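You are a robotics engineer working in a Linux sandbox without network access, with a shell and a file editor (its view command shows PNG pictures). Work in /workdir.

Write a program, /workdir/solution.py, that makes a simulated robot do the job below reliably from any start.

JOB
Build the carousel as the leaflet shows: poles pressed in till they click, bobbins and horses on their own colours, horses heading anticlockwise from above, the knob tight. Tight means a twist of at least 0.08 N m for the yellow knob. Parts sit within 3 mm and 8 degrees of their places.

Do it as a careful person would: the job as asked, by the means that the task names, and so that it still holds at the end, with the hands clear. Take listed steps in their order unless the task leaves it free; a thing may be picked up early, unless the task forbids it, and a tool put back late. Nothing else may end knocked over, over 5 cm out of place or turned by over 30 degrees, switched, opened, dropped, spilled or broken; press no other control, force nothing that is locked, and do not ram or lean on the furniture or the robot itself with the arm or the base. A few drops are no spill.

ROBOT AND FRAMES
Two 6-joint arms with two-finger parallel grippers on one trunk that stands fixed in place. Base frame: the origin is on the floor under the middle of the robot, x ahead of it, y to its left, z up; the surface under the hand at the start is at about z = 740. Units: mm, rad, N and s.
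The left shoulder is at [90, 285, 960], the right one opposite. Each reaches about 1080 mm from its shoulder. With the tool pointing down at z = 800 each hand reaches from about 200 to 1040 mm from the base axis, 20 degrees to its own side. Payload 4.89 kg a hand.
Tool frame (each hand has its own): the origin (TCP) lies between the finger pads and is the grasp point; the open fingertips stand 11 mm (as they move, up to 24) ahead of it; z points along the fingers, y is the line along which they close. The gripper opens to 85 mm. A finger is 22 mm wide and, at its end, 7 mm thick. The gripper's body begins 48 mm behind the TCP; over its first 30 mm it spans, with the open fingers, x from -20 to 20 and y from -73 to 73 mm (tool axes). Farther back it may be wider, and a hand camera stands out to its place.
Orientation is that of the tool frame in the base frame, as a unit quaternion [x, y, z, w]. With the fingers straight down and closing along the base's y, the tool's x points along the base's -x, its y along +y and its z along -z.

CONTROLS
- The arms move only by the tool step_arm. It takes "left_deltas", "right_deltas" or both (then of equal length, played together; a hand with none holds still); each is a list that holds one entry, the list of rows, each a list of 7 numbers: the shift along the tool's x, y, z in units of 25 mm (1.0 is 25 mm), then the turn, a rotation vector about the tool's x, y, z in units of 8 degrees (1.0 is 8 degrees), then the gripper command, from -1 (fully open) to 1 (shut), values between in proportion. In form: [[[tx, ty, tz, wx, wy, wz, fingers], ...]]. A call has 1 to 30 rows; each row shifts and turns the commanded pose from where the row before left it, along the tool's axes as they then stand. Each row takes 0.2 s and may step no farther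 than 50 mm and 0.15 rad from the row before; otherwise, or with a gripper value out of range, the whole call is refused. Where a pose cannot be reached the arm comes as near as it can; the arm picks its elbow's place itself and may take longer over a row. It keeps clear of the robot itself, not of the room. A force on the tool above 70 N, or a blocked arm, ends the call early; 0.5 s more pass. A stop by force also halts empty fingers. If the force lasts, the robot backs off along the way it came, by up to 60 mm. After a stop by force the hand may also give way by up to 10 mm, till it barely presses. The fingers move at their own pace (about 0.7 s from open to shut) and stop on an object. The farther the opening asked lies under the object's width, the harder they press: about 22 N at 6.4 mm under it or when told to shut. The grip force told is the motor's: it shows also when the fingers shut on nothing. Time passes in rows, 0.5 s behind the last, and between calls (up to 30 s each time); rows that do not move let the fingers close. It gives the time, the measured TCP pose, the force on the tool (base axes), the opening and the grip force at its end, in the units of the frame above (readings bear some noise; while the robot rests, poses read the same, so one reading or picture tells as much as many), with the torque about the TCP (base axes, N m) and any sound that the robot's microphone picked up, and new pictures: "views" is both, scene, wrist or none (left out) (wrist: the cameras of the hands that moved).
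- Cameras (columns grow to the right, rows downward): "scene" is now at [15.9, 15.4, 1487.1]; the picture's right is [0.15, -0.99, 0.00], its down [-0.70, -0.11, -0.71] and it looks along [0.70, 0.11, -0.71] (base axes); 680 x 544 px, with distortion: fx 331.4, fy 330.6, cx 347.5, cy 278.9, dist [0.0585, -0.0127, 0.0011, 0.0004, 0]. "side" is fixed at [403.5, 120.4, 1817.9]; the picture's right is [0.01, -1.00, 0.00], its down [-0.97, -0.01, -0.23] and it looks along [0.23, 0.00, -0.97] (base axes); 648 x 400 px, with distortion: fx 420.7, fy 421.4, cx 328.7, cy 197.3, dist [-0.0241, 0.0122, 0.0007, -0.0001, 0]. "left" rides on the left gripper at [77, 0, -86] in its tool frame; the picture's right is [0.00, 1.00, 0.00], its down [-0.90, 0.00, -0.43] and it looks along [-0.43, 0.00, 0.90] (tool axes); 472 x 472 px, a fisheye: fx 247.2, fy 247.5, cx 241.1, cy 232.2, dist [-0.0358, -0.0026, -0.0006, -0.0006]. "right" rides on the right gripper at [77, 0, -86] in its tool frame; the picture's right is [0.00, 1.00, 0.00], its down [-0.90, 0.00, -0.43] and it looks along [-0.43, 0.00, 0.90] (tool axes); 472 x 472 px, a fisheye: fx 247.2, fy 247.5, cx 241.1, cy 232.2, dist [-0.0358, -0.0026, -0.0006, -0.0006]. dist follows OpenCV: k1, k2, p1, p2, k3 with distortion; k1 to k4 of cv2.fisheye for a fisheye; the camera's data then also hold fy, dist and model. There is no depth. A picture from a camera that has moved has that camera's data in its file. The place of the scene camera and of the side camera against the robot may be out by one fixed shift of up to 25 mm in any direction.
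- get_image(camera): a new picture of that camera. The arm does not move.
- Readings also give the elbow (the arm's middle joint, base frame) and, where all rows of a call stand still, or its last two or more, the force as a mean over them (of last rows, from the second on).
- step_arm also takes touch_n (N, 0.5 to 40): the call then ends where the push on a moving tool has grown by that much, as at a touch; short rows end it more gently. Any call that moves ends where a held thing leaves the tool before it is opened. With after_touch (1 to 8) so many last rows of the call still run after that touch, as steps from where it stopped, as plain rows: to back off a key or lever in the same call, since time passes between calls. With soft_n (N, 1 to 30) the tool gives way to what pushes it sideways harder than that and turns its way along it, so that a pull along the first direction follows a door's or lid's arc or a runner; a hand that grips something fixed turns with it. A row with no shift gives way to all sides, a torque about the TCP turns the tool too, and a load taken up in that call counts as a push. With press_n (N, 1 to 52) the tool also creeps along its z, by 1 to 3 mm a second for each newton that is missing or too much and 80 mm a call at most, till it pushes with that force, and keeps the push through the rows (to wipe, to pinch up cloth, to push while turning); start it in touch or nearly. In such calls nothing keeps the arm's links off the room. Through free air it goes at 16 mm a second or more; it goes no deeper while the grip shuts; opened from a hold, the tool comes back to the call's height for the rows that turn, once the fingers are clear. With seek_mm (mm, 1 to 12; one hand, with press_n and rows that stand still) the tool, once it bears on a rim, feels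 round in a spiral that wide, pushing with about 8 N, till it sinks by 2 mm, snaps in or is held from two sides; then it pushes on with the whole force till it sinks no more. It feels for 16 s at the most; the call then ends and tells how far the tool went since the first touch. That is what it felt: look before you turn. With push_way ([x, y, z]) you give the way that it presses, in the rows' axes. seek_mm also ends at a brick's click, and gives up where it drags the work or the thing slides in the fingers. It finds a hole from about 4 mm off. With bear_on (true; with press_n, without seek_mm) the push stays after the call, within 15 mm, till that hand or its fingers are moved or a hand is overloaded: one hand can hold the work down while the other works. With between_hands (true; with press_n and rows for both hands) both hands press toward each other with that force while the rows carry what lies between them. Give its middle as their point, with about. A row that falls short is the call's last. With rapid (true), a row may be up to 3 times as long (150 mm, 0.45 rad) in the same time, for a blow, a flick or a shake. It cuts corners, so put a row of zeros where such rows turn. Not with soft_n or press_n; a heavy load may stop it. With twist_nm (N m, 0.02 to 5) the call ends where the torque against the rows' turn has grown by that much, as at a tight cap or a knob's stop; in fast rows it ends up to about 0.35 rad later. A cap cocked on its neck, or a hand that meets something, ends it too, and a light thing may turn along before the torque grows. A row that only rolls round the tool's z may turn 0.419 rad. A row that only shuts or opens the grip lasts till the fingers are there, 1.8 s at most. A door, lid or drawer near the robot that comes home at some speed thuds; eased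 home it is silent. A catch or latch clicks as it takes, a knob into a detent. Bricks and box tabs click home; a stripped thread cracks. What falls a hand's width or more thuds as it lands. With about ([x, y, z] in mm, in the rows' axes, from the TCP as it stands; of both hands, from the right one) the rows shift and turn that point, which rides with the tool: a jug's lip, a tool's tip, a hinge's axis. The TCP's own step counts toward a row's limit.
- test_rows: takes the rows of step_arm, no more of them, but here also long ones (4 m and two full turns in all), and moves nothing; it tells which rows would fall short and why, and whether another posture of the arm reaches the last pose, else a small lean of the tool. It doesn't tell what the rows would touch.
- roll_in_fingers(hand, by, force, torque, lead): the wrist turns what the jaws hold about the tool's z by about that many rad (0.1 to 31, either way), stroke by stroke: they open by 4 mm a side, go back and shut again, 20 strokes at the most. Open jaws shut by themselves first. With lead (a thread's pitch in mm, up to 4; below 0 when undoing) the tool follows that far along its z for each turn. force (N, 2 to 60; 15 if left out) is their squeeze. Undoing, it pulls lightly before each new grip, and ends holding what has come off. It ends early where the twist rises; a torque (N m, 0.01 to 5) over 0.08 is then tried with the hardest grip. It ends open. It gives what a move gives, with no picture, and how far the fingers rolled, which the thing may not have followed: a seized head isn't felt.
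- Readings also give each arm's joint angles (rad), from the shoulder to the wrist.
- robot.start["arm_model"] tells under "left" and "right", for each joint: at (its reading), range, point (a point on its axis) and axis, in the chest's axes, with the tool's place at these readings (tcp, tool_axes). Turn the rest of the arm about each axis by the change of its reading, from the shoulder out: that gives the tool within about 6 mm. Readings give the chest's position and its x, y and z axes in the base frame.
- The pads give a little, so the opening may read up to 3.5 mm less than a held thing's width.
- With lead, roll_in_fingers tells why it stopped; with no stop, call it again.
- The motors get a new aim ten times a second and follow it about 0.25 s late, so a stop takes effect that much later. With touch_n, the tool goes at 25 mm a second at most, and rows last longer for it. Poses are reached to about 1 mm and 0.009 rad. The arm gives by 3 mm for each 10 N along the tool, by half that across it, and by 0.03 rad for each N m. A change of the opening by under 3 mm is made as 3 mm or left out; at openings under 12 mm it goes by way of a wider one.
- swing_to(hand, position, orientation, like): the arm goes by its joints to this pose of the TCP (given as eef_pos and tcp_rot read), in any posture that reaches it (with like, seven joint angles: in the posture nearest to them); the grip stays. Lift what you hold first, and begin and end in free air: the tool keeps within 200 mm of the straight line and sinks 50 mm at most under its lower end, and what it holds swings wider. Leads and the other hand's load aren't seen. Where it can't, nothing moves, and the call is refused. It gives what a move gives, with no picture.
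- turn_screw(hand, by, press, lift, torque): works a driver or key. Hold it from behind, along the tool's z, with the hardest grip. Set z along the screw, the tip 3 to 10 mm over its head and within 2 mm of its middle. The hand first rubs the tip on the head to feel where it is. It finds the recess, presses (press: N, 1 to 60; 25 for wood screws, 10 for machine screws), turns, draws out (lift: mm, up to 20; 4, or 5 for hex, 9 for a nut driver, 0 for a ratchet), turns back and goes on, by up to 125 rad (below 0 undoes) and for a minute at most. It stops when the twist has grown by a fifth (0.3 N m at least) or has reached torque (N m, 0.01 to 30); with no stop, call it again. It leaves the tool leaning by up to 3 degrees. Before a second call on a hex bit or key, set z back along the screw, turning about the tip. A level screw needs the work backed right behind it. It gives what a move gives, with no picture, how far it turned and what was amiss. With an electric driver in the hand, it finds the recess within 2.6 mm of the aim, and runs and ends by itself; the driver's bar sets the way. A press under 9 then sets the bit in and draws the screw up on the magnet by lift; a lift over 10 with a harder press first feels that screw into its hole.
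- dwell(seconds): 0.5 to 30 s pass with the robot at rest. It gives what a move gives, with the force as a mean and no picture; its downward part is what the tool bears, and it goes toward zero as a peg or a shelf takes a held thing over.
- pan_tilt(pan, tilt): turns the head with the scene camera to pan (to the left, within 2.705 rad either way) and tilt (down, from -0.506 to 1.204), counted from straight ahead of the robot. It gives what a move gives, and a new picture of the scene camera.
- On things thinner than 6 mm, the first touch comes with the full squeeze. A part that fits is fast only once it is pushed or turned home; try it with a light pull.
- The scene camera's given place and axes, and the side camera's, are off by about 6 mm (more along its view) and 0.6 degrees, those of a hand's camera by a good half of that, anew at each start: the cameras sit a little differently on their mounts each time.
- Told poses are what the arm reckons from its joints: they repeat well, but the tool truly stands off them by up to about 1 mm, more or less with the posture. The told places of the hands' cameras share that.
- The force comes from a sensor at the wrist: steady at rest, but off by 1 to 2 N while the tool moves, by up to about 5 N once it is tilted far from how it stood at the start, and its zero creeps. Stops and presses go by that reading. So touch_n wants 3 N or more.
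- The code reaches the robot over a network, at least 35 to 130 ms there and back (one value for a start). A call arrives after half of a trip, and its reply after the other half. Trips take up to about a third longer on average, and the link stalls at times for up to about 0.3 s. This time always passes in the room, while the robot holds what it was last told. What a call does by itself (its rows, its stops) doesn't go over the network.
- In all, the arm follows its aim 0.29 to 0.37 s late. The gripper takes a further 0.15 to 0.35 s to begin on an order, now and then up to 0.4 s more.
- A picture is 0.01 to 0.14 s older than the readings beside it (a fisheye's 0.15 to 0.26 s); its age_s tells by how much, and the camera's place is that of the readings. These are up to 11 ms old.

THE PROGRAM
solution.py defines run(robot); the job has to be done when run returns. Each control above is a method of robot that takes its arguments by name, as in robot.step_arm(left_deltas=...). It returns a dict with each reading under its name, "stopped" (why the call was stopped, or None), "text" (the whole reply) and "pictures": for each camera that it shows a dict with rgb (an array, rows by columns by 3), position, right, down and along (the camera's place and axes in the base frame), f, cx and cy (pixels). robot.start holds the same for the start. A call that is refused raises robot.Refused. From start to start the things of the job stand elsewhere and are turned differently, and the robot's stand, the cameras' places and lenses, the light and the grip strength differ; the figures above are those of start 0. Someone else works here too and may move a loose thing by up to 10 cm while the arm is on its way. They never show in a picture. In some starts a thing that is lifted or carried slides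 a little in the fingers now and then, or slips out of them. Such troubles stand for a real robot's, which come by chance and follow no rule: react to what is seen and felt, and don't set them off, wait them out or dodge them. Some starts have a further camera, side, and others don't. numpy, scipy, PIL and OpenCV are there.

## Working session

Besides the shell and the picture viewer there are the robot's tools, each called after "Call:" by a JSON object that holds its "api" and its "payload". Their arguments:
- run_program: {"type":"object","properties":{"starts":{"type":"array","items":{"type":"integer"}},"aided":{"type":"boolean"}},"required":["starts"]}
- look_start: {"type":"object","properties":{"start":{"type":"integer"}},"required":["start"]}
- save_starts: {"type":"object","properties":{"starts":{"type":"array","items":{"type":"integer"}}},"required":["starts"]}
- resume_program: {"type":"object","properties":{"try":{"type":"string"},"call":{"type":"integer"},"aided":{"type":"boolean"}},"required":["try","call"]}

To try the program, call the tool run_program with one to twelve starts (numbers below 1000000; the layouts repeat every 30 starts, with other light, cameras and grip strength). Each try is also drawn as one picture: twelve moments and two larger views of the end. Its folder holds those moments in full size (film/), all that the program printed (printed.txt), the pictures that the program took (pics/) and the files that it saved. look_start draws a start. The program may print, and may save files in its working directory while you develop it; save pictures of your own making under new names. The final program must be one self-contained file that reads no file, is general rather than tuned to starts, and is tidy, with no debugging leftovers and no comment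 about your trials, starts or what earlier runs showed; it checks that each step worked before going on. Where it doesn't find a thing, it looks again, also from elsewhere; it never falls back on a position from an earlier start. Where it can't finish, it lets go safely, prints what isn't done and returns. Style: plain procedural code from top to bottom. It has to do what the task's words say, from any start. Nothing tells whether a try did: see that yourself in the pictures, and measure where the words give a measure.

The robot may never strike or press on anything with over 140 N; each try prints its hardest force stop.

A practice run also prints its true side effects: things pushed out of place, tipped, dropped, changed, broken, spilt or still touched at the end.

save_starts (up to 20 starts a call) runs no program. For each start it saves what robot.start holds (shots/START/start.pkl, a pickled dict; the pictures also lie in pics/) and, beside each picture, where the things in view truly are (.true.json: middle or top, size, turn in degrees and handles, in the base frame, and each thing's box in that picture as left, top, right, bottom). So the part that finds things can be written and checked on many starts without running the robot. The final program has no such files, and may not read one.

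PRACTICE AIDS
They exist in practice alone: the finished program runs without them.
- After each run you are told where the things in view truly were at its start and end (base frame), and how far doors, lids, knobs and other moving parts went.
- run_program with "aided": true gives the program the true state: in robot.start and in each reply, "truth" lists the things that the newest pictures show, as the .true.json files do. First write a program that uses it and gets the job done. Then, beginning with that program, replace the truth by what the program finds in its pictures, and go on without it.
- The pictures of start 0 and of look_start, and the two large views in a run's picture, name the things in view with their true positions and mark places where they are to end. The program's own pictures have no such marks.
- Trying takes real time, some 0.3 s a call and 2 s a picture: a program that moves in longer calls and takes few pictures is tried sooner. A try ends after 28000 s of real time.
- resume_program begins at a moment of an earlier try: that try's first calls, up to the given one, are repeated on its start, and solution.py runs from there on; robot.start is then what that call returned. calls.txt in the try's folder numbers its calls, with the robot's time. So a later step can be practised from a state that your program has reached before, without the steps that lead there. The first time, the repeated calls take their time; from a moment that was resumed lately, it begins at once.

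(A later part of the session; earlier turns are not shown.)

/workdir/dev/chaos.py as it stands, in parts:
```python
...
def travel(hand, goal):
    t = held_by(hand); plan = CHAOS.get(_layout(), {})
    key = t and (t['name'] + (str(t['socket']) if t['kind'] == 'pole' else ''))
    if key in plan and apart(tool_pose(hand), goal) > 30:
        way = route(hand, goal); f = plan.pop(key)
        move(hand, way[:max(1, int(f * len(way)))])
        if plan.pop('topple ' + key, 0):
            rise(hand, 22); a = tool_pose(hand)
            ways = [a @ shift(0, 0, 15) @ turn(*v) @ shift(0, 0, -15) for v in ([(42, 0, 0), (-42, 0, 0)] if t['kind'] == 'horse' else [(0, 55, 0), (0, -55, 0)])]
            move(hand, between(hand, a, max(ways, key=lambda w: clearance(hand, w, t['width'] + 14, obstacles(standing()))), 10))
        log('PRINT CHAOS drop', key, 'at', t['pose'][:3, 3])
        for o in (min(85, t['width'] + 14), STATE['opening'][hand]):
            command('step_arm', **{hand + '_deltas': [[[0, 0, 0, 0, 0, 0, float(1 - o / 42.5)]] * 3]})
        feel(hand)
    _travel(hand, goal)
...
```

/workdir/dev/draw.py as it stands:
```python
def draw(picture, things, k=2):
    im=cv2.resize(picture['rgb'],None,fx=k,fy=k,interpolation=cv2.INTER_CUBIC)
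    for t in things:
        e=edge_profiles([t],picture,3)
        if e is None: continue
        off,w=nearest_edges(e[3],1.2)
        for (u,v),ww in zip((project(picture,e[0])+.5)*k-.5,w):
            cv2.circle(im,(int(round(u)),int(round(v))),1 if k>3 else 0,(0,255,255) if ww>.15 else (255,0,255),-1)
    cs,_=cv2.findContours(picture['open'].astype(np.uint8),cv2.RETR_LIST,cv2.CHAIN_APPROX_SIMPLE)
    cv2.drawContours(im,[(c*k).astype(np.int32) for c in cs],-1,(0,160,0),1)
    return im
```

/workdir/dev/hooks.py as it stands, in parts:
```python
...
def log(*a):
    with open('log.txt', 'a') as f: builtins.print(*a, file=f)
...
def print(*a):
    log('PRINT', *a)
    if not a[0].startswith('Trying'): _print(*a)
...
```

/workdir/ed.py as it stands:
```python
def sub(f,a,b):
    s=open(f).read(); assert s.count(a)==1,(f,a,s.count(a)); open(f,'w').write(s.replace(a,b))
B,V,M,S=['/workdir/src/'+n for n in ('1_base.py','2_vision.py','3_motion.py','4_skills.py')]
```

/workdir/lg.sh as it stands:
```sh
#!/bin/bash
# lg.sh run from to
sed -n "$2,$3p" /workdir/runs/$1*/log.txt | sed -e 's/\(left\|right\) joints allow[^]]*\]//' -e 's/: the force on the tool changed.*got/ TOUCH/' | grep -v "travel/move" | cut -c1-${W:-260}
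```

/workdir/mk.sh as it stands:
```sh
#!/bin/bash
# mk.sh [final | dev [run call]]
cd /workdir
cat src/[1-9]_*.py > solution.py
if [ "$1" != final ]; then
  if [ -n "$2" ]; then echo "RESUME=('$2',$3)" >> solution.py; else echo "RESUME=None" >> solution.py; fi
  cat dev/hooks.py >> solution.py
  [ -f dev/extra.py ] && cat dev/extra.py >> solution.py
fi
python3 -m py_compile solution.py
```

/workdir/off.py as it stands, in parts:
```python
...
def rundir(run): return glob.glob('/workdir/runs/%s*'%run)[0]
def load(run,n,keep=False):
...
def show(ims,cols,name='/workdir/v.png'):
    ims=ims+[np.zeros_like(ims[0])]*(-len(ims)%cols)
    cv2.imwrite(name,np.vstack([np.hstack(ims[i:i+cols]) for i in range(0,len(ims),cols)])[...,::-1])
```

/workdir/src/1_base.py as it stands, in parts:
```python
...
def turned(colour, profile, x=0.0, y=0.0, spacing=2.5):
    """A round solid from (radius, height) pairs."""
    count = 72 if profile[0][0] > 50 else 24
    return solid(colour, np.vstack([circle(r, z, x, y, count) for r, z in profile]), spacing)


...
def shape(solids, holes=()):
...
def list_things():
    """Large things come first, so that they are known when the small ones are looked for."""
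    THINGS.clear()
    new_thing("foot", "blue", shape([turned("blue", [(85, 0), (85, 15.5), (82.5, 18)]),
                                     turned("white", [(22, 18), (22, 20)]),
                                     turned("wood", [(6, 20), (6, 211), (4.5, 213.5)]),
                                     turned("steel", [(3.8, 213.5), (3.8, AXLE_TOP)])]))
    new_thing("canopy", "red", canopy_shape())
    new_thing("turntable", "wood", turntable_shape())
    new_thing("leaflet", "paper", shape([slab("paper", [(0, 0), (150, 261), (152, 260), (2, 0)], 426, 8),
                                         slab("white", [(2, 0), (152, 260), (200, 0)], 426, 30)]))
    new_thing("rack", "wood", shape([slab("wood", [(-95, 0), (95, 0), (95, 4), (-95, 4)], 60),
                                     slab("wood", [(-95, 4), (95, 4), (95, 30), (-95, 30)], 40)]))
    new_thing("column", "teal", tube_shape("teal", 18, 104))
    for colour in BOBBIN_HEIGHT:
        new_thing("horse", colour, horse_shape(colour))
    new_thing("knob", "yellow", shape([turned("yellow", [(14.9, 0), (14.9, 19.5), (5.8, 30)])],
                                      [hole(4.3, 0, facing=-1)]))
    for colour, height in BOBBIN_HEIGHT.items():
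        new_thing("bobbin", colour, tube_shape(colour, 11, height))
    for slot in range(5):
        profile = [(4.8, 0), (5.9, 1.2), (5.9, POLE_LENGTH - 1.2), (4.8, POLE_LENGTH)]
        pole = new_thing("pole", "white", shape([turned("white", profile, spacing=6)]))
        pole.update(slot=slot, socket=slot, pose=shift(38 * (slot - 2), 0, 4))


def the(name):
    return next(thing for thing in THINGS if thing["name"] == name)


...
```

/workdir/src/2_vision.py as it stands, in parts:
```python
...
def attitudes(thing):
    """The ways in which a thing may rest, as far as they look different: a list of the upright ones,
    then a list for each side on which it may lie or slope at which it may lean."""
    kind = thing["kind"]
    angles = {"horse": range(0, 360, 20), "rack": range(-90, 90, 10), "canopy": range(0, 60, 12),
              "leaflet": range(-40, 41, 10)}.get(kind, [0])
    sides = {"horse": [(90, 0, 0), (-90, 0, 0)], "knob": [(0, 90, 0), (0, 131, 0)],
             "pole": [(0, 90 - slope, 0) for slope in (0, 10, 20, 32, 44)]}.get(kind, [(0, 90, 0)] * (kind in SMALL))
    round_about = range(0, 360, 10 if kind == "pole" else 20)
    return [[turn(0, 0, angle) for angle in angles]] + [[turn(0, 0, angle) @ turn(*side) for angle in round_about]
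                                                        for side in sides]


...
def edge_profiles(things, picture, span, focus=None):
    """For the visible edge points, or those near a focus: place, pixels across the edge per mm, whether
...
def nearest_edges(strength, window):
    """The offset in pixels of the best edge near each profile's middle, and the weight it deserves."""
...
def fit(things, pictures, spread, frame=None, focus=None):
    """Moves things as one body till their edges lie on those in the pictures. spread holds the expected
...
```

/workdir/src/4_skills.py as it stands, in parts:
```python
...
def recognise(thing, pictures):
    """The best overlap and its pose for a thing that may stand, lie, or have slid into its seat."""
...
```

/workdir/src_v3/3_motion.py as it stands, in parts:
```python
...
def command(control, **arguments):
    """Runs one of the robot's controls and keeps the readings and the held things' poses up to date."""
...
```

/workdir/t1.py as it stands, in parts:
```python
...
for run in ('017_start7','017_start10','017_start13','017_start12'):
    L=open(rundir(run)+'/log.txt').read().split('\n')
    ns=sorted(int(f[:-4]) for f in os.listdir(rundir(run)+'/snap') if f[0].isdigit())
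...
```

View /workdir/v.png

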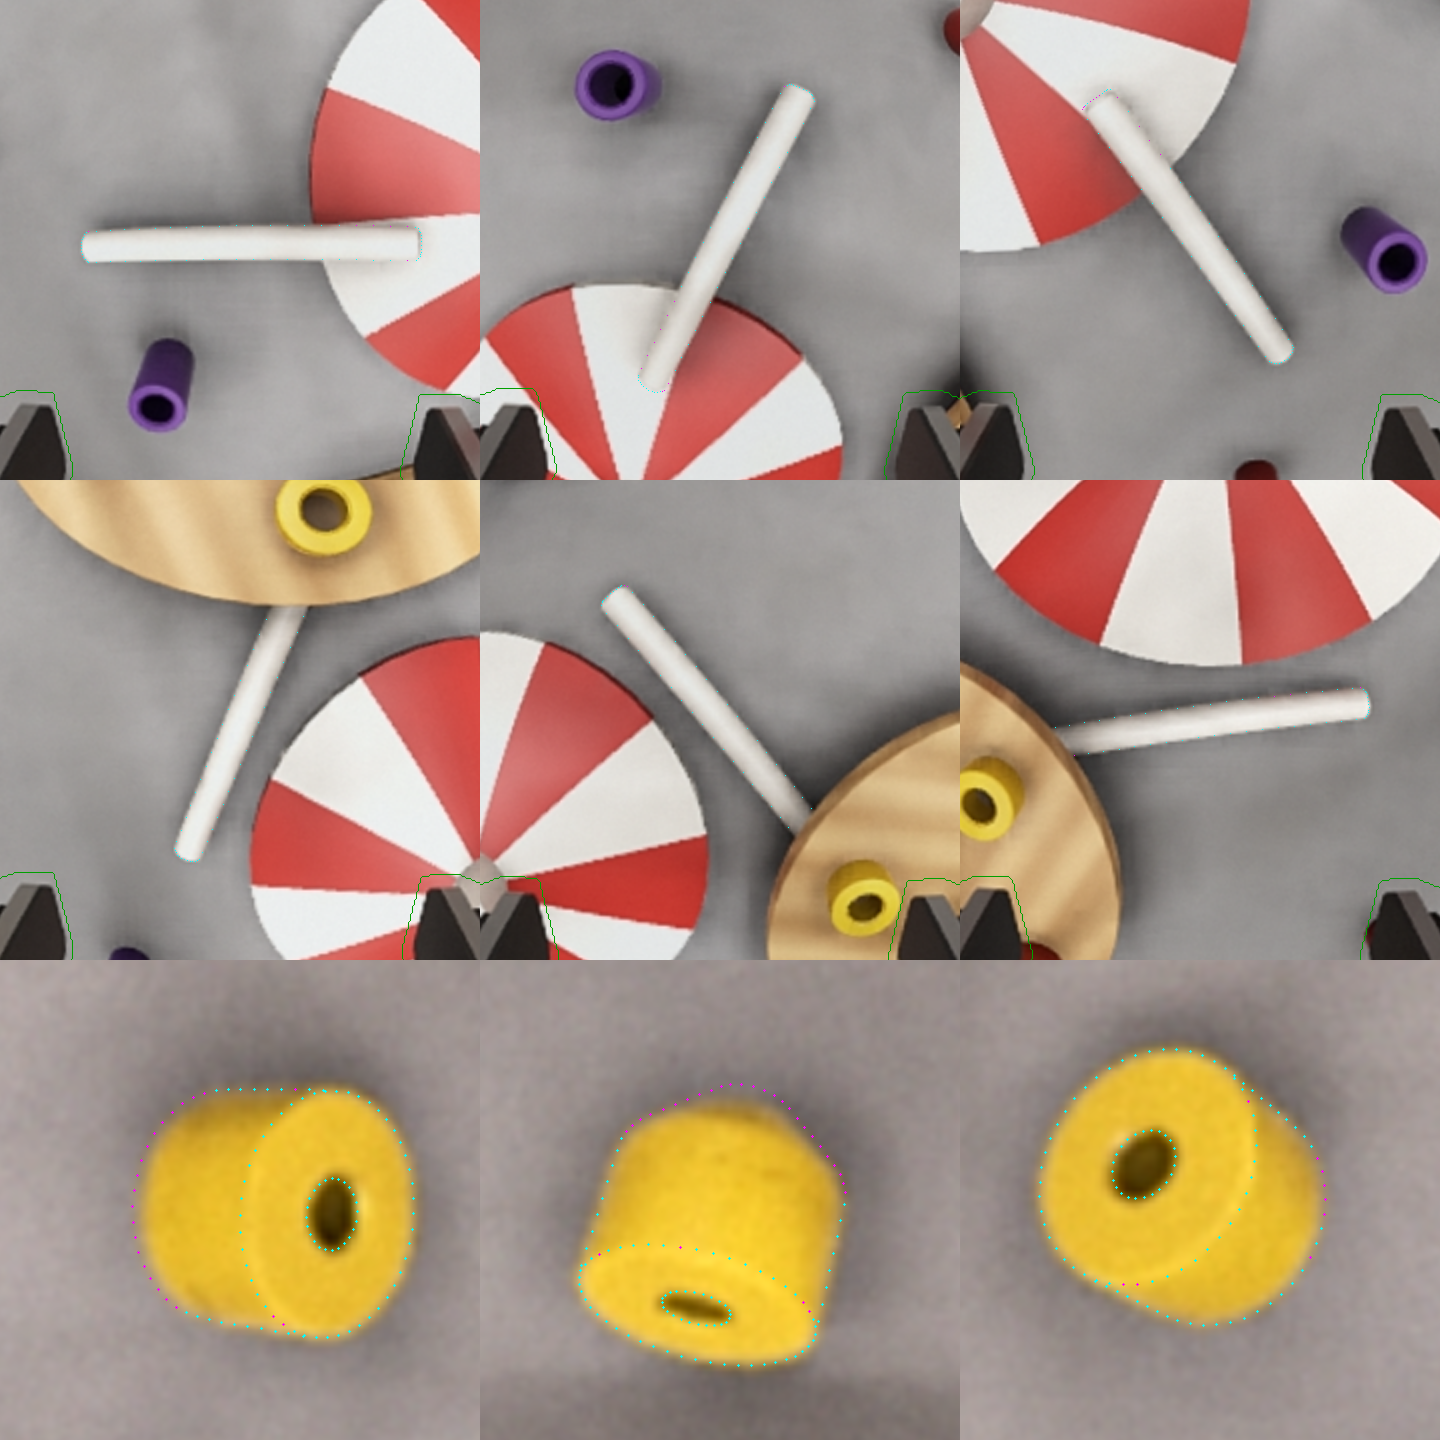

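```bash
cd /workdir && cat > t2.py <<'EOF'
from off import *
import re
sets=[('019_start2',(783,786,789),1),('019_start2',(818,824,827),0)]
for r in ('019_start0','019_start1','016_start21','016_start25'):
    m=re.findall(r'fit knob loose 1 pics \[(\d+), (\d+)\]',open(rundir(r)+'/log.txt').read())[-1]; sets.append((r,tuple(map(int,m)),0))
models={'old':[(12.5,0),(14.9,2.4),(14.9,19),(5.8,30)],'A':[(14.9,0),(14.9,17.5),(5.8,28)],'B':[(14.9,2),(14.9,19.5),(5.8,30)],'C':[(14.9,1),(14.9,19),(5.8,29)],'D':[(14.9,1.5),(14.9,19.5),(5.5,29.5)],'E':[(14.9,0),(14.9,19.5),(5.8,30)]}
for run,ns,lying in sets:
    P=[load(run,n) for n in ns]; t=the('knob')
    if lying: t['pose']=recognise(t,P)[1]
    p0=t['pose']; out=[]
    for k,m in models.items():
        t['shape']=shape([turned('yellow',m)]); t['pose']=p0
        fit([t],P,[3,3,4,4,4,4] if lying else [2,2,0,0,0,0])
        o=[];w=[]
        for p in P:
            pts,sl,c,st=edge_profiles([t],p,8); a,b=nearest_edges(st,5); o+=list(a/norm(sl,axis=1)); w+=list(b)
        out.append('%s %.2f'%(k,np.mean(np.minimum(np.abs(o),2))))
    print(run,lying,*out)
EOF
python3 t2.py
```

```text
019_start2 1 old 0.24 A 0.29 B 0.27 C 0.32 D 0.30 E 0.51
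019_start2 0 old 0.35 A 0.27 B 0.38 C 0.31 D 0.36 E 0.36
019_start0 0 old 0.23 A 0.15 B 0.27 C 0.20 D 0.26 E 0.31
019_start1 0 old 0.24 A 0.25 B 0.26 C 0.22 D 0.27 E 0.33
016_start21 0 old 0.36 A 0.27 B 0.39 C 0.35 D 0.40 E 0.45
016_start25 0 old 0.25 A 0.15 B 0.28 C 0.19 D 0.26 E 0.27
```

```bash
cd /workdir && cat > e.py <<'EOF'
from ed import *
sub(B,'''[(14.9, 0), (14.9, 19.5), (5.8, 30)]''','''[(14.9, 0), (14.9, 18), (5.8, 28)]''')
sub(V,'(0, 131, 0)','(0, 134, 0)')
sub('dev/chaos.py','''            command('step_arm', **{hand + '_deltas': [[[0, 0, 0, 0, 0, 0, float(1 - o / 42.5)]] * 3]})''','''            command('step_arm', **{hand + '_deltas': [[[.2 * (t['kind'] == 'pole'), .1 * (t['kind'] == 'pole'), 0, 0, 0, 0, float(1 - o / 42.5)]] * 6]})''')
EOF
python3 e.py; cat dev/chaos.py > dev/extra.py; cat >> dev/extra.py <<'EOF'
CHAOS = {3: {'pole0': .3},
         6: {'pole3': .4},
         7: {'pole4': .9},
         8: {'purple bobbin': .95},
         4: {'pole1': .5, 'red bobbin': .3, 'topple red bobbin': 1, 'purple horse': .3, 'topple purple horse': 1},
         10: {'orange horse': .95}}
EOF
./mk.sh dev; cat > pr.sh <<'EOF'
#!/bin/bash
for d in /workdir/runs/$1*; do echo "-- $(basename $d)"; grep -n "PRINT\|CRASH\|END" $d/log.txt | sed 's/PRINT \(Trying again: \)\?//' | cut -c1-${W:-130}; done
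EOF
chmod +x pr.sh
```

```text
(no output)
```

Call:
{"api": "run_program", "payload": {"starts": [3,4,6,7,8,10], "aided": true}}

```text
start 3: the program ran to its end; ended at 1715 s after 771 calls; force stops 0; side effects: cd leaflet was pushed out of place; picture: runs/020_start3/film.png
truly, at the start (base frame, mm): carousel foot middle [686.0, 64.0, 853.0], turned -87.0 degrees; carousel turntable middle [716.0, 278.0, 758.0], turned -2.0 degrees; centre column middle [544.0, 479.0, 792.0], turned 22.0 degrees; red bobbin middle [542.0, 88.0, 750.0], turned 119.0 degrees; red horse middle [479.0, 21.0, 769.0], turned -91.0 degrees; yellow bobbin middle [535.0, -260.0, 761.0], turned 132.0 degrees; yellow horse middle [461.0, 241.0, 769.0], turned -103.0 degrees; green bobbin middle [552.0, 38.0, 753.0], turned 49.0 degrees; green horse middle [814.0, 509.0, 769.0], turned -81.0 degrees; purple bobbin middle [612.0, -309.0, 758.0], turned 146.0 degrees; purple horse middle [632.0, 434.0, 769.0], turned -150.0 degrees; orange bobbin middle [578.0, 192.0, 755.0], turned 34.0 degrees; orange horse middle [478.0, 332.0, 769.0], turned -100.0 degrees; striped canopy middle [675.0, -170.0, 766.0], turned -89.0 degrees; white pole middle [737.0, -337.0, 805.0], turned -99.0 degrees; white pole middle [774.0, -343.0, 805.0], turned -99.0 degrees
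truly, at the end (base frame, mm): carousel foot middle [686.0, 63.0, 853.0], turned -87.0 degrees; carousel turntable middle [687.0, 63.0, 777.0], turned -31.0 degrees; centre column middle [686.0, 63.0, 848.0], turned -24.0 degrees; red bobbin middle [542.0, 88.0, 750.0], turned 119.0 degrees; red horse middle [479.0, 21.0, 769.0], turned -91.0 degrees; yellow bobbin middle [535.0, -260.0, 761.0], turned 132.0 degrees; yellow horse middle [461.0, 241.0, 769.0], turned -103.0 degrees; green bobbin middle [552.0, 38.0, 753.0], turned 49.0 degrees; green horse middle [814.0, 509.0, 769.0], turned -81.0 degrees; purple bobbin middle [612.0, -309.0, 758.0], turned 146.0 degrees; purple horse middle [632.0, 434.0, 769.0], turned -150.0 degrees; orange bobbin middle [578.0, 192.0, 755.0], turned 34.0 degrees; orange horse middle [478.0, 332.0, 769.0], turned -100.0 degrees; striped canopy middle [675.0, -170.0, 766.0], turned -89.0 degrees; white pole middle [841.0, -278.0, 801.0], turned -85.0 degrees; white pole middle [774.0, -343.0, 805.0], turned -99.0 degrees
Giving up: the pole is nowhere to be seen. Not done: pole, pole, pole, pole, pole, red bobbin, green bobbin, orange bobbin, purple bobbin, yellow bobbin, red horse, green horse, orange horse, purple horse, yellow horse, canopy, knob.

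start 4: the program ran to its end; ended at 1972 s after 857 calls; force stops 0; side effects: none; picture: runs/020_start4/film.png
truly, at the start (base frame, mm): carousel foot middle [738.0, 52.0, 853.0], turned -97.0 degrees; carousel turntable middle [770.0, 289.0, 758.0], turned -67.0 degrees; centre column middle [731.0, 452.0, 792.0], turned -103.0 degrees; red bobbin middle [554.0, -80.0, 750.0], turned 125.0 degrees; red horse middle [580.0, 263.0, 769.0], turned 129.0 degrees; yellow bobbin middle [523.0, -275.0, 761.0], turned -46.0 degrees; yellow horse middle [558.0, 78.0, 769.0], turned 113.0 degrees; green bobbin middle [509.0, -396.0, 753.0], turned -122.0 degrees; green horse middle [565.0, 380.0, 769.0], turned -36.0 degrees; purple bobbin middle [611.0, -196.0, 758.0], turned 154.0 degrees; purple horse middle [616.0, 172.0, 769.0], turned -91.0 degrees; orange bobbin middle [743.0, -386.0, 755.0], turned 11.0 degrees; orange horse middle [684.0, 558.0, 769.0], turned -170.0 degrees; striped canopy middle [781.0, -165.0, 766.0], turned -96.0 degrees; white pole middle [664.0, -320.0, 805.0], turned -90.0 degrees; white pole middle [702.0, -320.0, 805.0], turned -90.0 degrees
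truly, at the end (base frame, mm): carousel foot middle [738.0, 52.0, 853.0], turned -97.0 degrees; carousel turntable middle [738.0, 52.0, 777.0], turned -90.0 degrees; centre column middle [738.0, 52.0, 848.0], turned -145.0 degrees; red bobbin middle [668.0, 52.0, 795.0], turned -106.0 degrees; red horse middle [668.0, 50.0, 821.0], turned -92.0 degrees; yellow bobbin middle [716.0, -14.0, 806.0], turned -11.0 degrees; yellow horse middle [718.0, -15.0, 843.0], turned -17.0 degrees; green horse middle [795.0, 12.0, 827.0], turned 55.0 degrees; purple horse middle [794.0, 95.0, 837.0], turned 125.0 degrees; orange bobbin middle [717.0, 119.0, 801.0], turned 36.0 degrees; orange horse middle [714.0, 119.0, 832.0], turned -164.0 degrees; striped canopy middle [738.0, 53.0, 926.0], turned -81.0 degrees; white pole middle [668.0, 52.0, 832.0], turned -60.0 degrees; white pole middle [716.0, -15.0, 832.0], turned -143.0 degrees; white pole middle [794.0, 10.0, 832.0], turned -77.0 degrees; white pole middle [795.0, 92.0, 832.0], turned -63.0 degrees
The carousel is built.

start 6: the program ran to its end; ended at 1939 s after 830 calls; force stops 0; side effects: none; picture: runs/020_start6/film.png
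truly, at the start (base frame, mm): carousel foot middle [625.0, 89.0, 853.0], turned -92.0 degrees; carousel turntable middle [686.0, 291.0, 758.0], turned 90.0 degrees; centre column middle [467.0, 484.0, 792.0], turned 98.0 degrees; red bobbin middle [485.0, 194.0, 750.0], turned -91.0 degrees; red horse middle [532.0, 236.0, 769.0], turned -110.0 degrees; yellow bobbin middle [777.0, -297.0, 761.0], turned 70.0 degrees; yellow horse middle [418.0, 62.0, 769.0], turned -164.0 degrees; green bobbin middle [434.0, -286.0, 753.0], turned -38.0 degrees; green horse middle [579.0, 512.0, 769.0], turned -34.0 degrees; purple bobbin middle [413.0, -40.0, 758.0], turned -105.0 degrees; purple horse middle [800.0, 115.0, 769.0], turned -108.0 degrees; orange bobbin middle [422.0, -83.0, 755.0], turned 29.0 degrees; orange horse middle [737.0, 497.0, 769.0], turned 79.0 degrees; striped canopy middle [643.0, -130.0, 766.0], turned -95.0 degrees; white pole middle [510.0, -302.0, 805.0], turned -87.0 degrees; white pole middle [548.0, -300.0, 805.0], turned -87.0 degrees
truly, at the end (base frame, mm): carousel foot middle [624.0, 88.0, 853.0], turned -92.0 degrees; carousel turntable middle [624.0, 88.0, 777.0], turned 76.0 degrees; centre column middle [624.0, 88.0, 848.0], turned 56.0 degrees; red bobbin middle [692.0, 72.0, 795.0], turned -98.0 degrees; red horse middle [692.0, 74.0, 821.0], turned 76.0 degrees; yellow bobbin middle [661.0, 148.0, 806.0], turned 108.0 degrees; yellow horse middle [659.0, 149.0, 843.0], turned 146.0 degrees; green bobbin middle [579.0, 142.0, 798.0], turned -3.0 degrees; green horse middle [577.0, 141.0, 827.0], turned -141.0 degrees; purple bobbin middle [559.0, 62.0, 803.0], turned -76.0 degrees; purple horse middle [560.0, 60.0, 837.0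], turned -68.0 degrees; orange bobbin middle [629.0, 19.0, 801.0], turned 98.0 degrees; orange horse middle [631.0, 19.0, 832.0], turned 5.0 degrees; striped canopy middle [625.0, 88.0, 926.0], turned -70.0 degrees; white pole middle [579.0, 142.0, 832.0], turned -10.0 degrees; white pole middle [559.0, 62.0, 832.0], turned -39.0 degrees
The carousel is built.

start 7: the program ran to its end; ended at 1194 s after 508 calls; force stops 0; side effects: cd leaflet was pushed out of place; picture: runs/020_start7/film.png
truly, at the start (base frame, mm): carousel foot middle [645.0, -87.0, 853.0], turned -89.0 degrees; carousel turntable middle [724.0, 149.0, 758.0], turned 86.0 degrees; centre column middle [578.0, 186.0, 792.0], turned 124.0 degrees; red bobbin middle [534.0, -301.0, 750.0], turned -141.0 degrees; red horse middle [525.0, 78.0, 769.0], turned -16.0 degrees; yellow bobbin middle [578.0, -504.0, 761.0], turned -135.0 degrees; yellow horse middle [867.0, -109.0, 769.0], turned 166.0 degrees; green bobbin middle [548.0, -418.0, 753.0], turned -89.0 degrees; green horse middle [592.0, 287.0, 769.0], turned 164.0 degrees; purple bobbin middle [549.0, -224.0, 758.0], turned 36.0 degrees; purple horse middle [496.0, 203.0, 769.0], turned -7.0 degrees; orange bobbin middle [546.0, -554.0, 755.0], turned 85.0 degrees; orange horse middle [511.0, -144.0, 769.0], turned 129.0 degrees; striped canopy middle [686.0, -312.0, 766.0], turned -176.0 degrees; white pole middle [637.0, -521.0, 805.0], turned -81.0 degrees; white pole middle [675.0, -515.0, 805.0], turned -81.0 degrees
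truly, at the end (base frame, mm): carousel foot middle [646.0, -88.0, 853.0], turned -90.0 degrees; carousel turntable middle [647.0, -87.0, 777.0], turned 103.0 degrees; centre column middle [647.0, -87.0, 848.0], turned 103.0 degrees; red bobbin middle [534.0, -301.0, 750.0], turned -141.0 degrees; red horse middle [525.0, 78.0, 769.0], turned -16.0 degrees; yellow bobbin middle [578.0, -504.0, 761.0], turned -135.0 degrees; yellow horse middle [867.0, -109.0, 769.0], turned 166.0 degrees; green bobbin middle [548.0, -418.0, 753.0], turned -89.0 degrees; green horse middle [592.0, 287.0, 769.0], turned 164.0 degrees; purple bobbin middle [549.0, -224.0, 758.0], turned 36.0 degrees; purple horse middle [496.0, 203.0, 769.0], turned -7.0 degrees; orange bobbin middle [546.0, -554.0, 755.0], turned 85.0 degrees; orange horse middle [511.0, -144.0, 769.0], turned 129.0 degrees; striped canopy middle [686.0, -312.0, 766.0], turned -176.0 degrees; white pole middle [715.0, -72.0, 832.0], turned -27.0 degrees; white pole middle [653.0, -17.0, 832.0], turned -10.0 degrees
Giving up: the right hand finds no place to look from. Not done: pole, red bobbin, green bobbin, orange bobbin, purple bobbin, yellow bobbin, red horse, green horse, orange horse, purple horse, yellow horse, canopy, knob.

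start 8: the program ran to its end; ended at 1226 s after 556 calls; force stops 0; side effects: none; picture: runs/020_start8/film.png
truly, at the start (base frame, mm): carousel foot middle [784.0, -90.0, 853.0], turned 84.0 degrees; carousel turntable middle [789.0, 121.0, 758.0], turned -90.0 degrees; centre column middle [678.0, 289.0, 792.0], turned -98.0 degrees; red bobbin middle [598.0, -312.0, 750.0], turned 27.0 degrees; red horse middle [877.0, 302.0, 769.0], turned 81.0 degrees; yellow bobbin middle [584.0, -355.0, 761.0], turned -92.0 degrees; yellow horse middle [558.0, -30.0, 769.0], turned -117.0 degrees; green bobbin middle [644.0, -95.0, 753.0], turned 24.0 degrees; green horse middle [585.0, 283.0, 769.0], turned -80.0 degrees; purple bobbin middle [555.0, -540.0, 758.0], turned 128.0 degrees; purple horse middle [626.0, 386.0, 769.0], turned 129.0 degrees; orange bobbin middle [558.0, -121.0, 755.0], turned 15.0 degrees; orange horse middle [560.0, 183.0, 769.0], turned 65.0 degrees; striped canopy middle [804.0, -308.0, 766.0], turned -83.0 degrees; white pole middle [661.0, -467.0, 805.0], turned -100.0 degrees; white pole middle [699.0, -474.0, 805.0], turned -100.0 degrees
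truly, at the end (base frame, mm): carousel foot middle [772.0, -118.0, 853.0], turned 85.0 degrees; carousel turntable middle [772.0, -119.0, 777.0], turned -105.0 degrees; centre column middle [772.0, -119.0, 848.0], turned -111.0 degrees; red bobbin middle [704.0, -100.0, 795.0], turned 74.0 degrees; red horse middle [877.0, 302.0, 769.0], turned 81.0 degrees; yellow bobbin middle [584.0, -355.0, 761.0], turned -92.0 degrees; yellow horse middle [558.0, -30.0, 769.0], turned -117.0 degrees; green bobbin middle [815.0, -172.0, 798.0], turned 121.0 degrees; green horse middle [585.0, 283.0, 769.0], turned -80.0 degrees; purple bobbin middle [1058.0, -205.0, 750.0], turned 82.0 degrees; purple horse middle [626.0, 386.0, 769.0], turned 129.0 degrees; orange bobbin middle [768.0, -49.0, 801.0], turned 47.0 degrees; orange horse middle [560.0, 183.0, 769.0], turned 65.0 degrees; striped canopy middle [804.0, -308.0, 766.0], turned -83.0 degrees; white pole middle [704.0, -101.0, 832.0], turned -55.0 degrees; white pole middle [734.0, -177.0, 832.0], turned -63.0 degrees
Giving up: neither hand can take the purple bobbin. Not done: purple bobbin, yellow bobbin, red horse, green horse, orange horse, purple horse, yellow horse, canopy, knob.

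start 10: the program ran to its end; ended at 634 s after 261 calls; force stops 0; side effects: none; picture: runs/020_start10/film.png
truly, at the start (base frame, mm): carousel foot middle [728.0, -140.0, 853.0], turned -91.0 degrees; carousel turntable middle [774.0, 114.0, 758.0], turned -71.0 degrees; centre column middle [764.0, 366.0, 792.0], turned 161.0 degrees; red bobbin middle [521.0, -94.0, 750.0], turned 115.0 degrees; red horse middle [556.0, 304.0, 769.0], turned -45.0 degrees; yellow bobbin middle [743.0, -626.0, 761.0], turned 99.0 degrees; yellow horse middle [547.0, 210.0, 769.0], turned 101.0 degrees; green bobbin middle [597.0, -192.0, 753.0], turned 145.0 degrees; green horse middle [641.0, 272.0, 769.0], turned -179.0 degrees; purple bobbin middle [575.0, -488.0, 758.0], turned -16.0 degrees; purple horse middle [533.0, 110.0, 769.0], turned -143.0 degrees; orange bobbin middle [642.0, -414.0, 755.0], turned 72.0 degrees; orange horse middle [798.0, 283.0, 769.0], turned 27.0 degrees; striped canopy middle [845.0, -353.0, 766.0], turned -8.0 degrees; white pole middle [664.0, -520.0, 805.0], turned -90.0 degrees; white pole middle [702.0, -520.0, 805.0], turned -90.0 degrees
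truly, at the end (base frame, mm): carousel foot middle [728.0, -140.0, 853.0], turned -91.0 degrees; carousel turntable middle [774.0, 114.0, 758.0], turned -71.0 degrees; centre column middle [764.0, 366.0, 792.0], turned 161.0 degrees; red bobbin middle [521.0, -94.0, 750.0], turned 115.0 degrees; red horse middle [556.0, 304.0, 769.0], turned -45.0 degrees; yellow bobbin middle [743.0, -626.0, 761.0], turned 99.0 degrees; yellow horse middle [547.0, 210.0, 769.0], turned 101.0 degrees; green bobbin middle [597.0, -192.0, 753.0], turned 145.0 degrees; green horse middle [641.0, 272.0, 769.0], turned -179.0 degrees; purple bobbin middle [575.0, -488.0, 758.0], turned -16.0 degrees; purple horse middle [533.0, 110.0, 769.0], turned -143.0 degrees; orange bobbin middle [642.0, -414.0, 755.0], turned 72.0 degrees; orange horse middle [798.0, 283.0, 769.0], turned 27.0 degrees; striped canopy middle [845.0, -353.0, 766.0], turned -8.0 degrees; white pole middle [664.0, -520.0, 805.0], turned -90.0 degrees; white pole middle [702.0, -520.0, 805.0], turned -90.0 degrees
Giving up: the turntable does not stand as it did. Not done: turntable, column, pole, pole, pole, pole, pole, red bobbin, green bobbin, orange bobbin, purple bobbin, yellow bobbin, red horse, green horse, orange horse, purple horse, yellow horse, canopy, knob.
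```

```bash
cd /workdir; ./pr.sh 020
```

```text
-- 020_start10
69:the turntable does not stand as it did.
91:the turntable does not stand as it did.
113:the turntable does not stand as it did.
135:the turntable does not stand as it did.
157:the turntable does not stand as it did.
179:the turntable does not stand as it did.
201:the turntable does not stand as it did.
223:Giving up: the turntable does not stand as it did. Not done: turntable, column, pole, pole, pole, pole, pole, red bobbin, gree
226:END real 426 cpu 71
-- 020_start3
150:CHAOS drop pole0 at [ 844.5 -279.   748.2]
153:the pole slipped out of the fingers.
227:the pole is nowhere to be seen.
299:the pole is nowhere to be seen.
371:the pole is nowhere to be seen.
443:the pole is nowhere to be seen.
515:the pole is nowhere to be seen.
587:the pole is nowhere to be seen.
659:Giving up: the pole is nowhere to be seen. Not done: pole, pole, pole, pole, pole, red bobbin, green bobbin, orange bobbin, pu
661:END real 1255 cpu 291
-- 020_start4
186:CHAOS drop pole1 at [ 737.  -166.9  777.9]
189:the pole slipped out of the fingers.
407:CHAOS drop red bobbin at [605.7   1.2 782.1]
410:the red bobbin slipped out of the fingers.
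710:CHAOS drop purple horse at [683.1 130.8 917.5]
713:the purple horse slipped out of the fingers.
757:the purple horse is not quite where it was.
922:The carousel is built.
924:END real 1643 cpu 149
-- 020_start6
262:CHAOS drop pole3 at [ 789.5 -193.2  748.3]
265:the pole slipped out of the fingers.
340:the pole is nowhere to be seen.
514:not where it was: orange bobbin.
885:The carousel is built.
887:END real 1646 cpu 178
-- 020_start7
302:CHAOS drop pole4 at [ 778.6 -168.5  747.9]
305:the pole slipped out of the fingers.
379:the pole is nowhere to be seen.
451:the pole is nowhere to be seen.
486:the right hand finds no place to look from.
488:the right hand finds no place to look from.
490:the right hand finds no place to look from.
492:the right hand finds no place to look from.
494:Giving up: the right hand finds no place to look from. Not done: pole, red bobbin, green bobbin, orange bobbin, purple bobbin,
507:END real 928 cpu 177
-- 020_start8
79:the carousel does not stand as it did.
458:CHAOS drop purple bobbin at [ 866.  -164.5  895.9]
461:the purple bobbin slipped out of the fingers.
481:neither hand can take the purple bobbin.
501:neither hand can take the purple bobbin.
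521:neither hand can take the purple bobbin.
541:neither hand can take the purple bobbin.
561:neither hand can take the purple bobbin.
581:neither hand can take the purple bobbin.
601:Giving up: neither hand can take the purple bobbin. Not done: purple bobbin, yellow bobbin, red horse, green horse, orange hor
603:END real 936 cpu 114
```

```bash
cd /workdir && W=170 ./lg.sh 020_start10 1 92 | grep "turntable\|calib"; W=140 ./lg.sh 020_start7 302 507 | grep -v "^#" | grep -v "search pole 0.[0-4]" | sed 's/dt .*//' | tail -42; cat > t2.py <<'EOF'
from off import *
ims=[]
import re
a,b=map(int,re.findall(r'fit turntable loose 1 pics \[(\d+), (\d+)\]',open(rundir('020_start10')+'/log.txt').read())[0])
for n in (a,b):
    p=load('020_start10',n); t=the('turntable'); ims.append(draw(p,[t],2))
show(ims,2)
EOF
python3 t2.py
```

```text
   search turntable 0.83 [776. 118. 740.] lean 0 TRUE-err [2. 4. 0.] tilt 0 dt 1.8
   calib left [-0.1 -0.8 -1. ] [ 3.5 -0.9  1.8] dt 11.2
   calib right [8.6 1.1 5.6] [-1.2 -8.1  2.2] dt 11.1
   search turntable 0.86 [776. 116. 740.] lean 0 TRUE-err [2. 2. 0.] tilt 0 dt 2.8
   calib right [4.9 0.2 6.3] [-2.  -3.6  1.1] dt 4.2
   calib left [-0.1 -1.8 -0.8] [ 2.5 -0.9  1.7] dt 8.4
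===== turntable call 47 real 172
   grip turntable (True,) ('right', 'tilt 41', 'gap', 20, 'merit 21.3', 'roll -23') dt 0.7
   fit turntable loose 1 pics [53] share 0.54 moved [0.9 0.1 0. ] [ 0.  -0.   0.3] at [775.9 114.9 740. ] lean 0.0 TRUE-err [1.9 0.9 0. ] tilt 0
   fit turntable loose 1 pics [53] share 0.54 moved [0.9 0.1 0. ] [ 0.  -0.   0.3] at [775.9 114.9 740. ] lean 0.0 TRUE-err [1.9 0.9 0. ] tilt 0
   fit turntable loose 1 pics [53, 56] share 0.31 moved [-0.3 -0.2  0. ] [ 0.  -0.   0.1] at [775.6 114.7 740. ] lean 0.0 TRUE-err [1.6 0.7 0. ] tilt 0
PRINT Trying again: the turntable does not stand as it did.
   search turntable 0.91 [776. 114. 740.] lean 0 TRUE-err [2. 0. 0.] tilt 0 dt 0.8
   search turntable 0.91 [776. 114. 740.] lean 0 TRUE-err [2. 0. 0.] tilt 0 dt 0.5
   fit turntable loose 1 pics [71, 74, 77] share 0.97 moved [-1.1  0.5 -0. ] [-0.  -0.  -0.2] at [774.9 114.5 740. ] lean 0.0 TRUE-err [ 0.9  0.5 -0. ] tilt 0
===== turntable call 77 real 209
   grip turntable (True,) ('right', 'tilt 41', 'gap', 20, 'merit 21.3', 'roll -23') dt 0.6
   fit turntable loose 1 pics [82] share 0.71 moved [ 0.7 -0.1  0. ] [ 0.  -0.   0.3] at [775.6 114.4 740. ] lean 0.0 TRUE-err [ 1.6  0.4 -0. ] tilt 0
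   fit turntable loose 1 pics [82] share 0.71 moved [ 0.7 -0.1  0. ] [ 0.  -0.   0.3] at [775.6 114.4 740. ] lean 0.0 TRUE-err [ 1.6  0.4 -0. ] tilt 0
   fit turntable loose 1 pics [82, 85] share 0.36 moved [-0.2  0.   0. ] [ 0.  -0.   0.1] at [775.4 114.4 740. ] lean 0.0 TRUE-err [1.4 0.4 0. ] tilt 0
PRINT Trying again: the turntable does not stand as it did.
PRINT CHAOS drop pole4 at [ 778.6 -168.5  747.9]
PRINT Trying again: the pole slipped out of the fingers.
   search pole 0.51 [ 509.6 -523.2  745.1] lean 70  
PRINT Trying again: the pole is nowhere to be seen.
   search pole 0.55 [ 776.5 -172.   745.9] lean 90  
   search pole 0.51 [ 896.5 -172.   745.6] lean 80  
PRINT Trying again: the pole is nowhere to be seen.
   search pole 0.80 [ 777.6 -173.1  745.9] lean 90  
   search pole 0.76 [ 897.5 -172.   745.6] lean 80  
   search pole 0.61 [ 894.8 -171.9  745.1] lean 70  
   search pole 0.50 [ 781.2 -173.2  744.4] lean 58  
   search pole 0.57 [420.8 -90.2 743.5] lean 46  
   search pole 0.84 [ 776.6 -172.4  745.9] lean 90  
   search pole 0.69 [ 898.4 -171.   745.6] lean 80  
   search pole 0.51 [ 453.9 -187.6  745.1] lean 70  
   fit pole loose 1 pics [478, 481, 484] share 0.91 moved [ 0.  -0.1  0. ] [ 0.  -0.  -0.2] at [ 776.6 -172.3  745.9] lean 90.0 
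   fit pole loose 1 pics [478, 481, 484] share 0.87 moved [-0.  -0.1  0.6] [-0.8 -0.2 -0.2] at [ 776.6 -172.3  746.4] lean 89.9 
===== pole call 484 real 886
   grip pole (True,) ('right', 'tilt 70', 'gap', 20, 'merit 14.5', 'roll 9') 
   fit pole loose 1 pics [488] share 1.00 moved [0.  0.2 0. ] [-0.  0.  0.] at [ 898.7 -171.3  745.9] lean 90.0 
   fit pole loose 1 pics [488] share 1.00 moved [0.  0.2 0. ] [-0.  0.  0.] at [ 898.7 -171.3  745.9] lean 90.0 
   fit pole loose 1 pics [488, 491] share 0.97 moved [ 0.4 -0.1  0. ] [-0.  0.  0.] at [ 899.1 -171.4  745.9] lean 90.0 
PRINT Trying again: the right hand finds no place to look from.
===== pole call 496 real 900
PRINT Trying again: the right hand finds no place to look from.
===== pole call 496 real 900
PRINT Trying again: the right hand finds no place to look from.
===== pole call 496 real 901
PRINT Trying again: the right hand finds no place to look from.
===== pole call 496 real 902
PRINT Giving up: the right hand finds no place to look from. Not done: pole, red bobbin, green bobbin, orange bobbin, purple bobbin, yellow 
   grip pole (True,) ('left', 'tilt 0', 'gap', 20, 'merit 32.4', 'roll -2') 
   fit pole held 1 pics [501] share 0.77 moved [-0.  -0.2  0.1] [-0.  -0.5 -0.1] at [679.5  87.7 757.6] lean 0.4 
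   fit pole held 1 pics [501] share 0.75 moved [-0.2  0.1  0.6] [-0.2 -0.5 -0.1] at [679.4  87.9 758.2] lean 0.6 
END real 928 cpu 177
```

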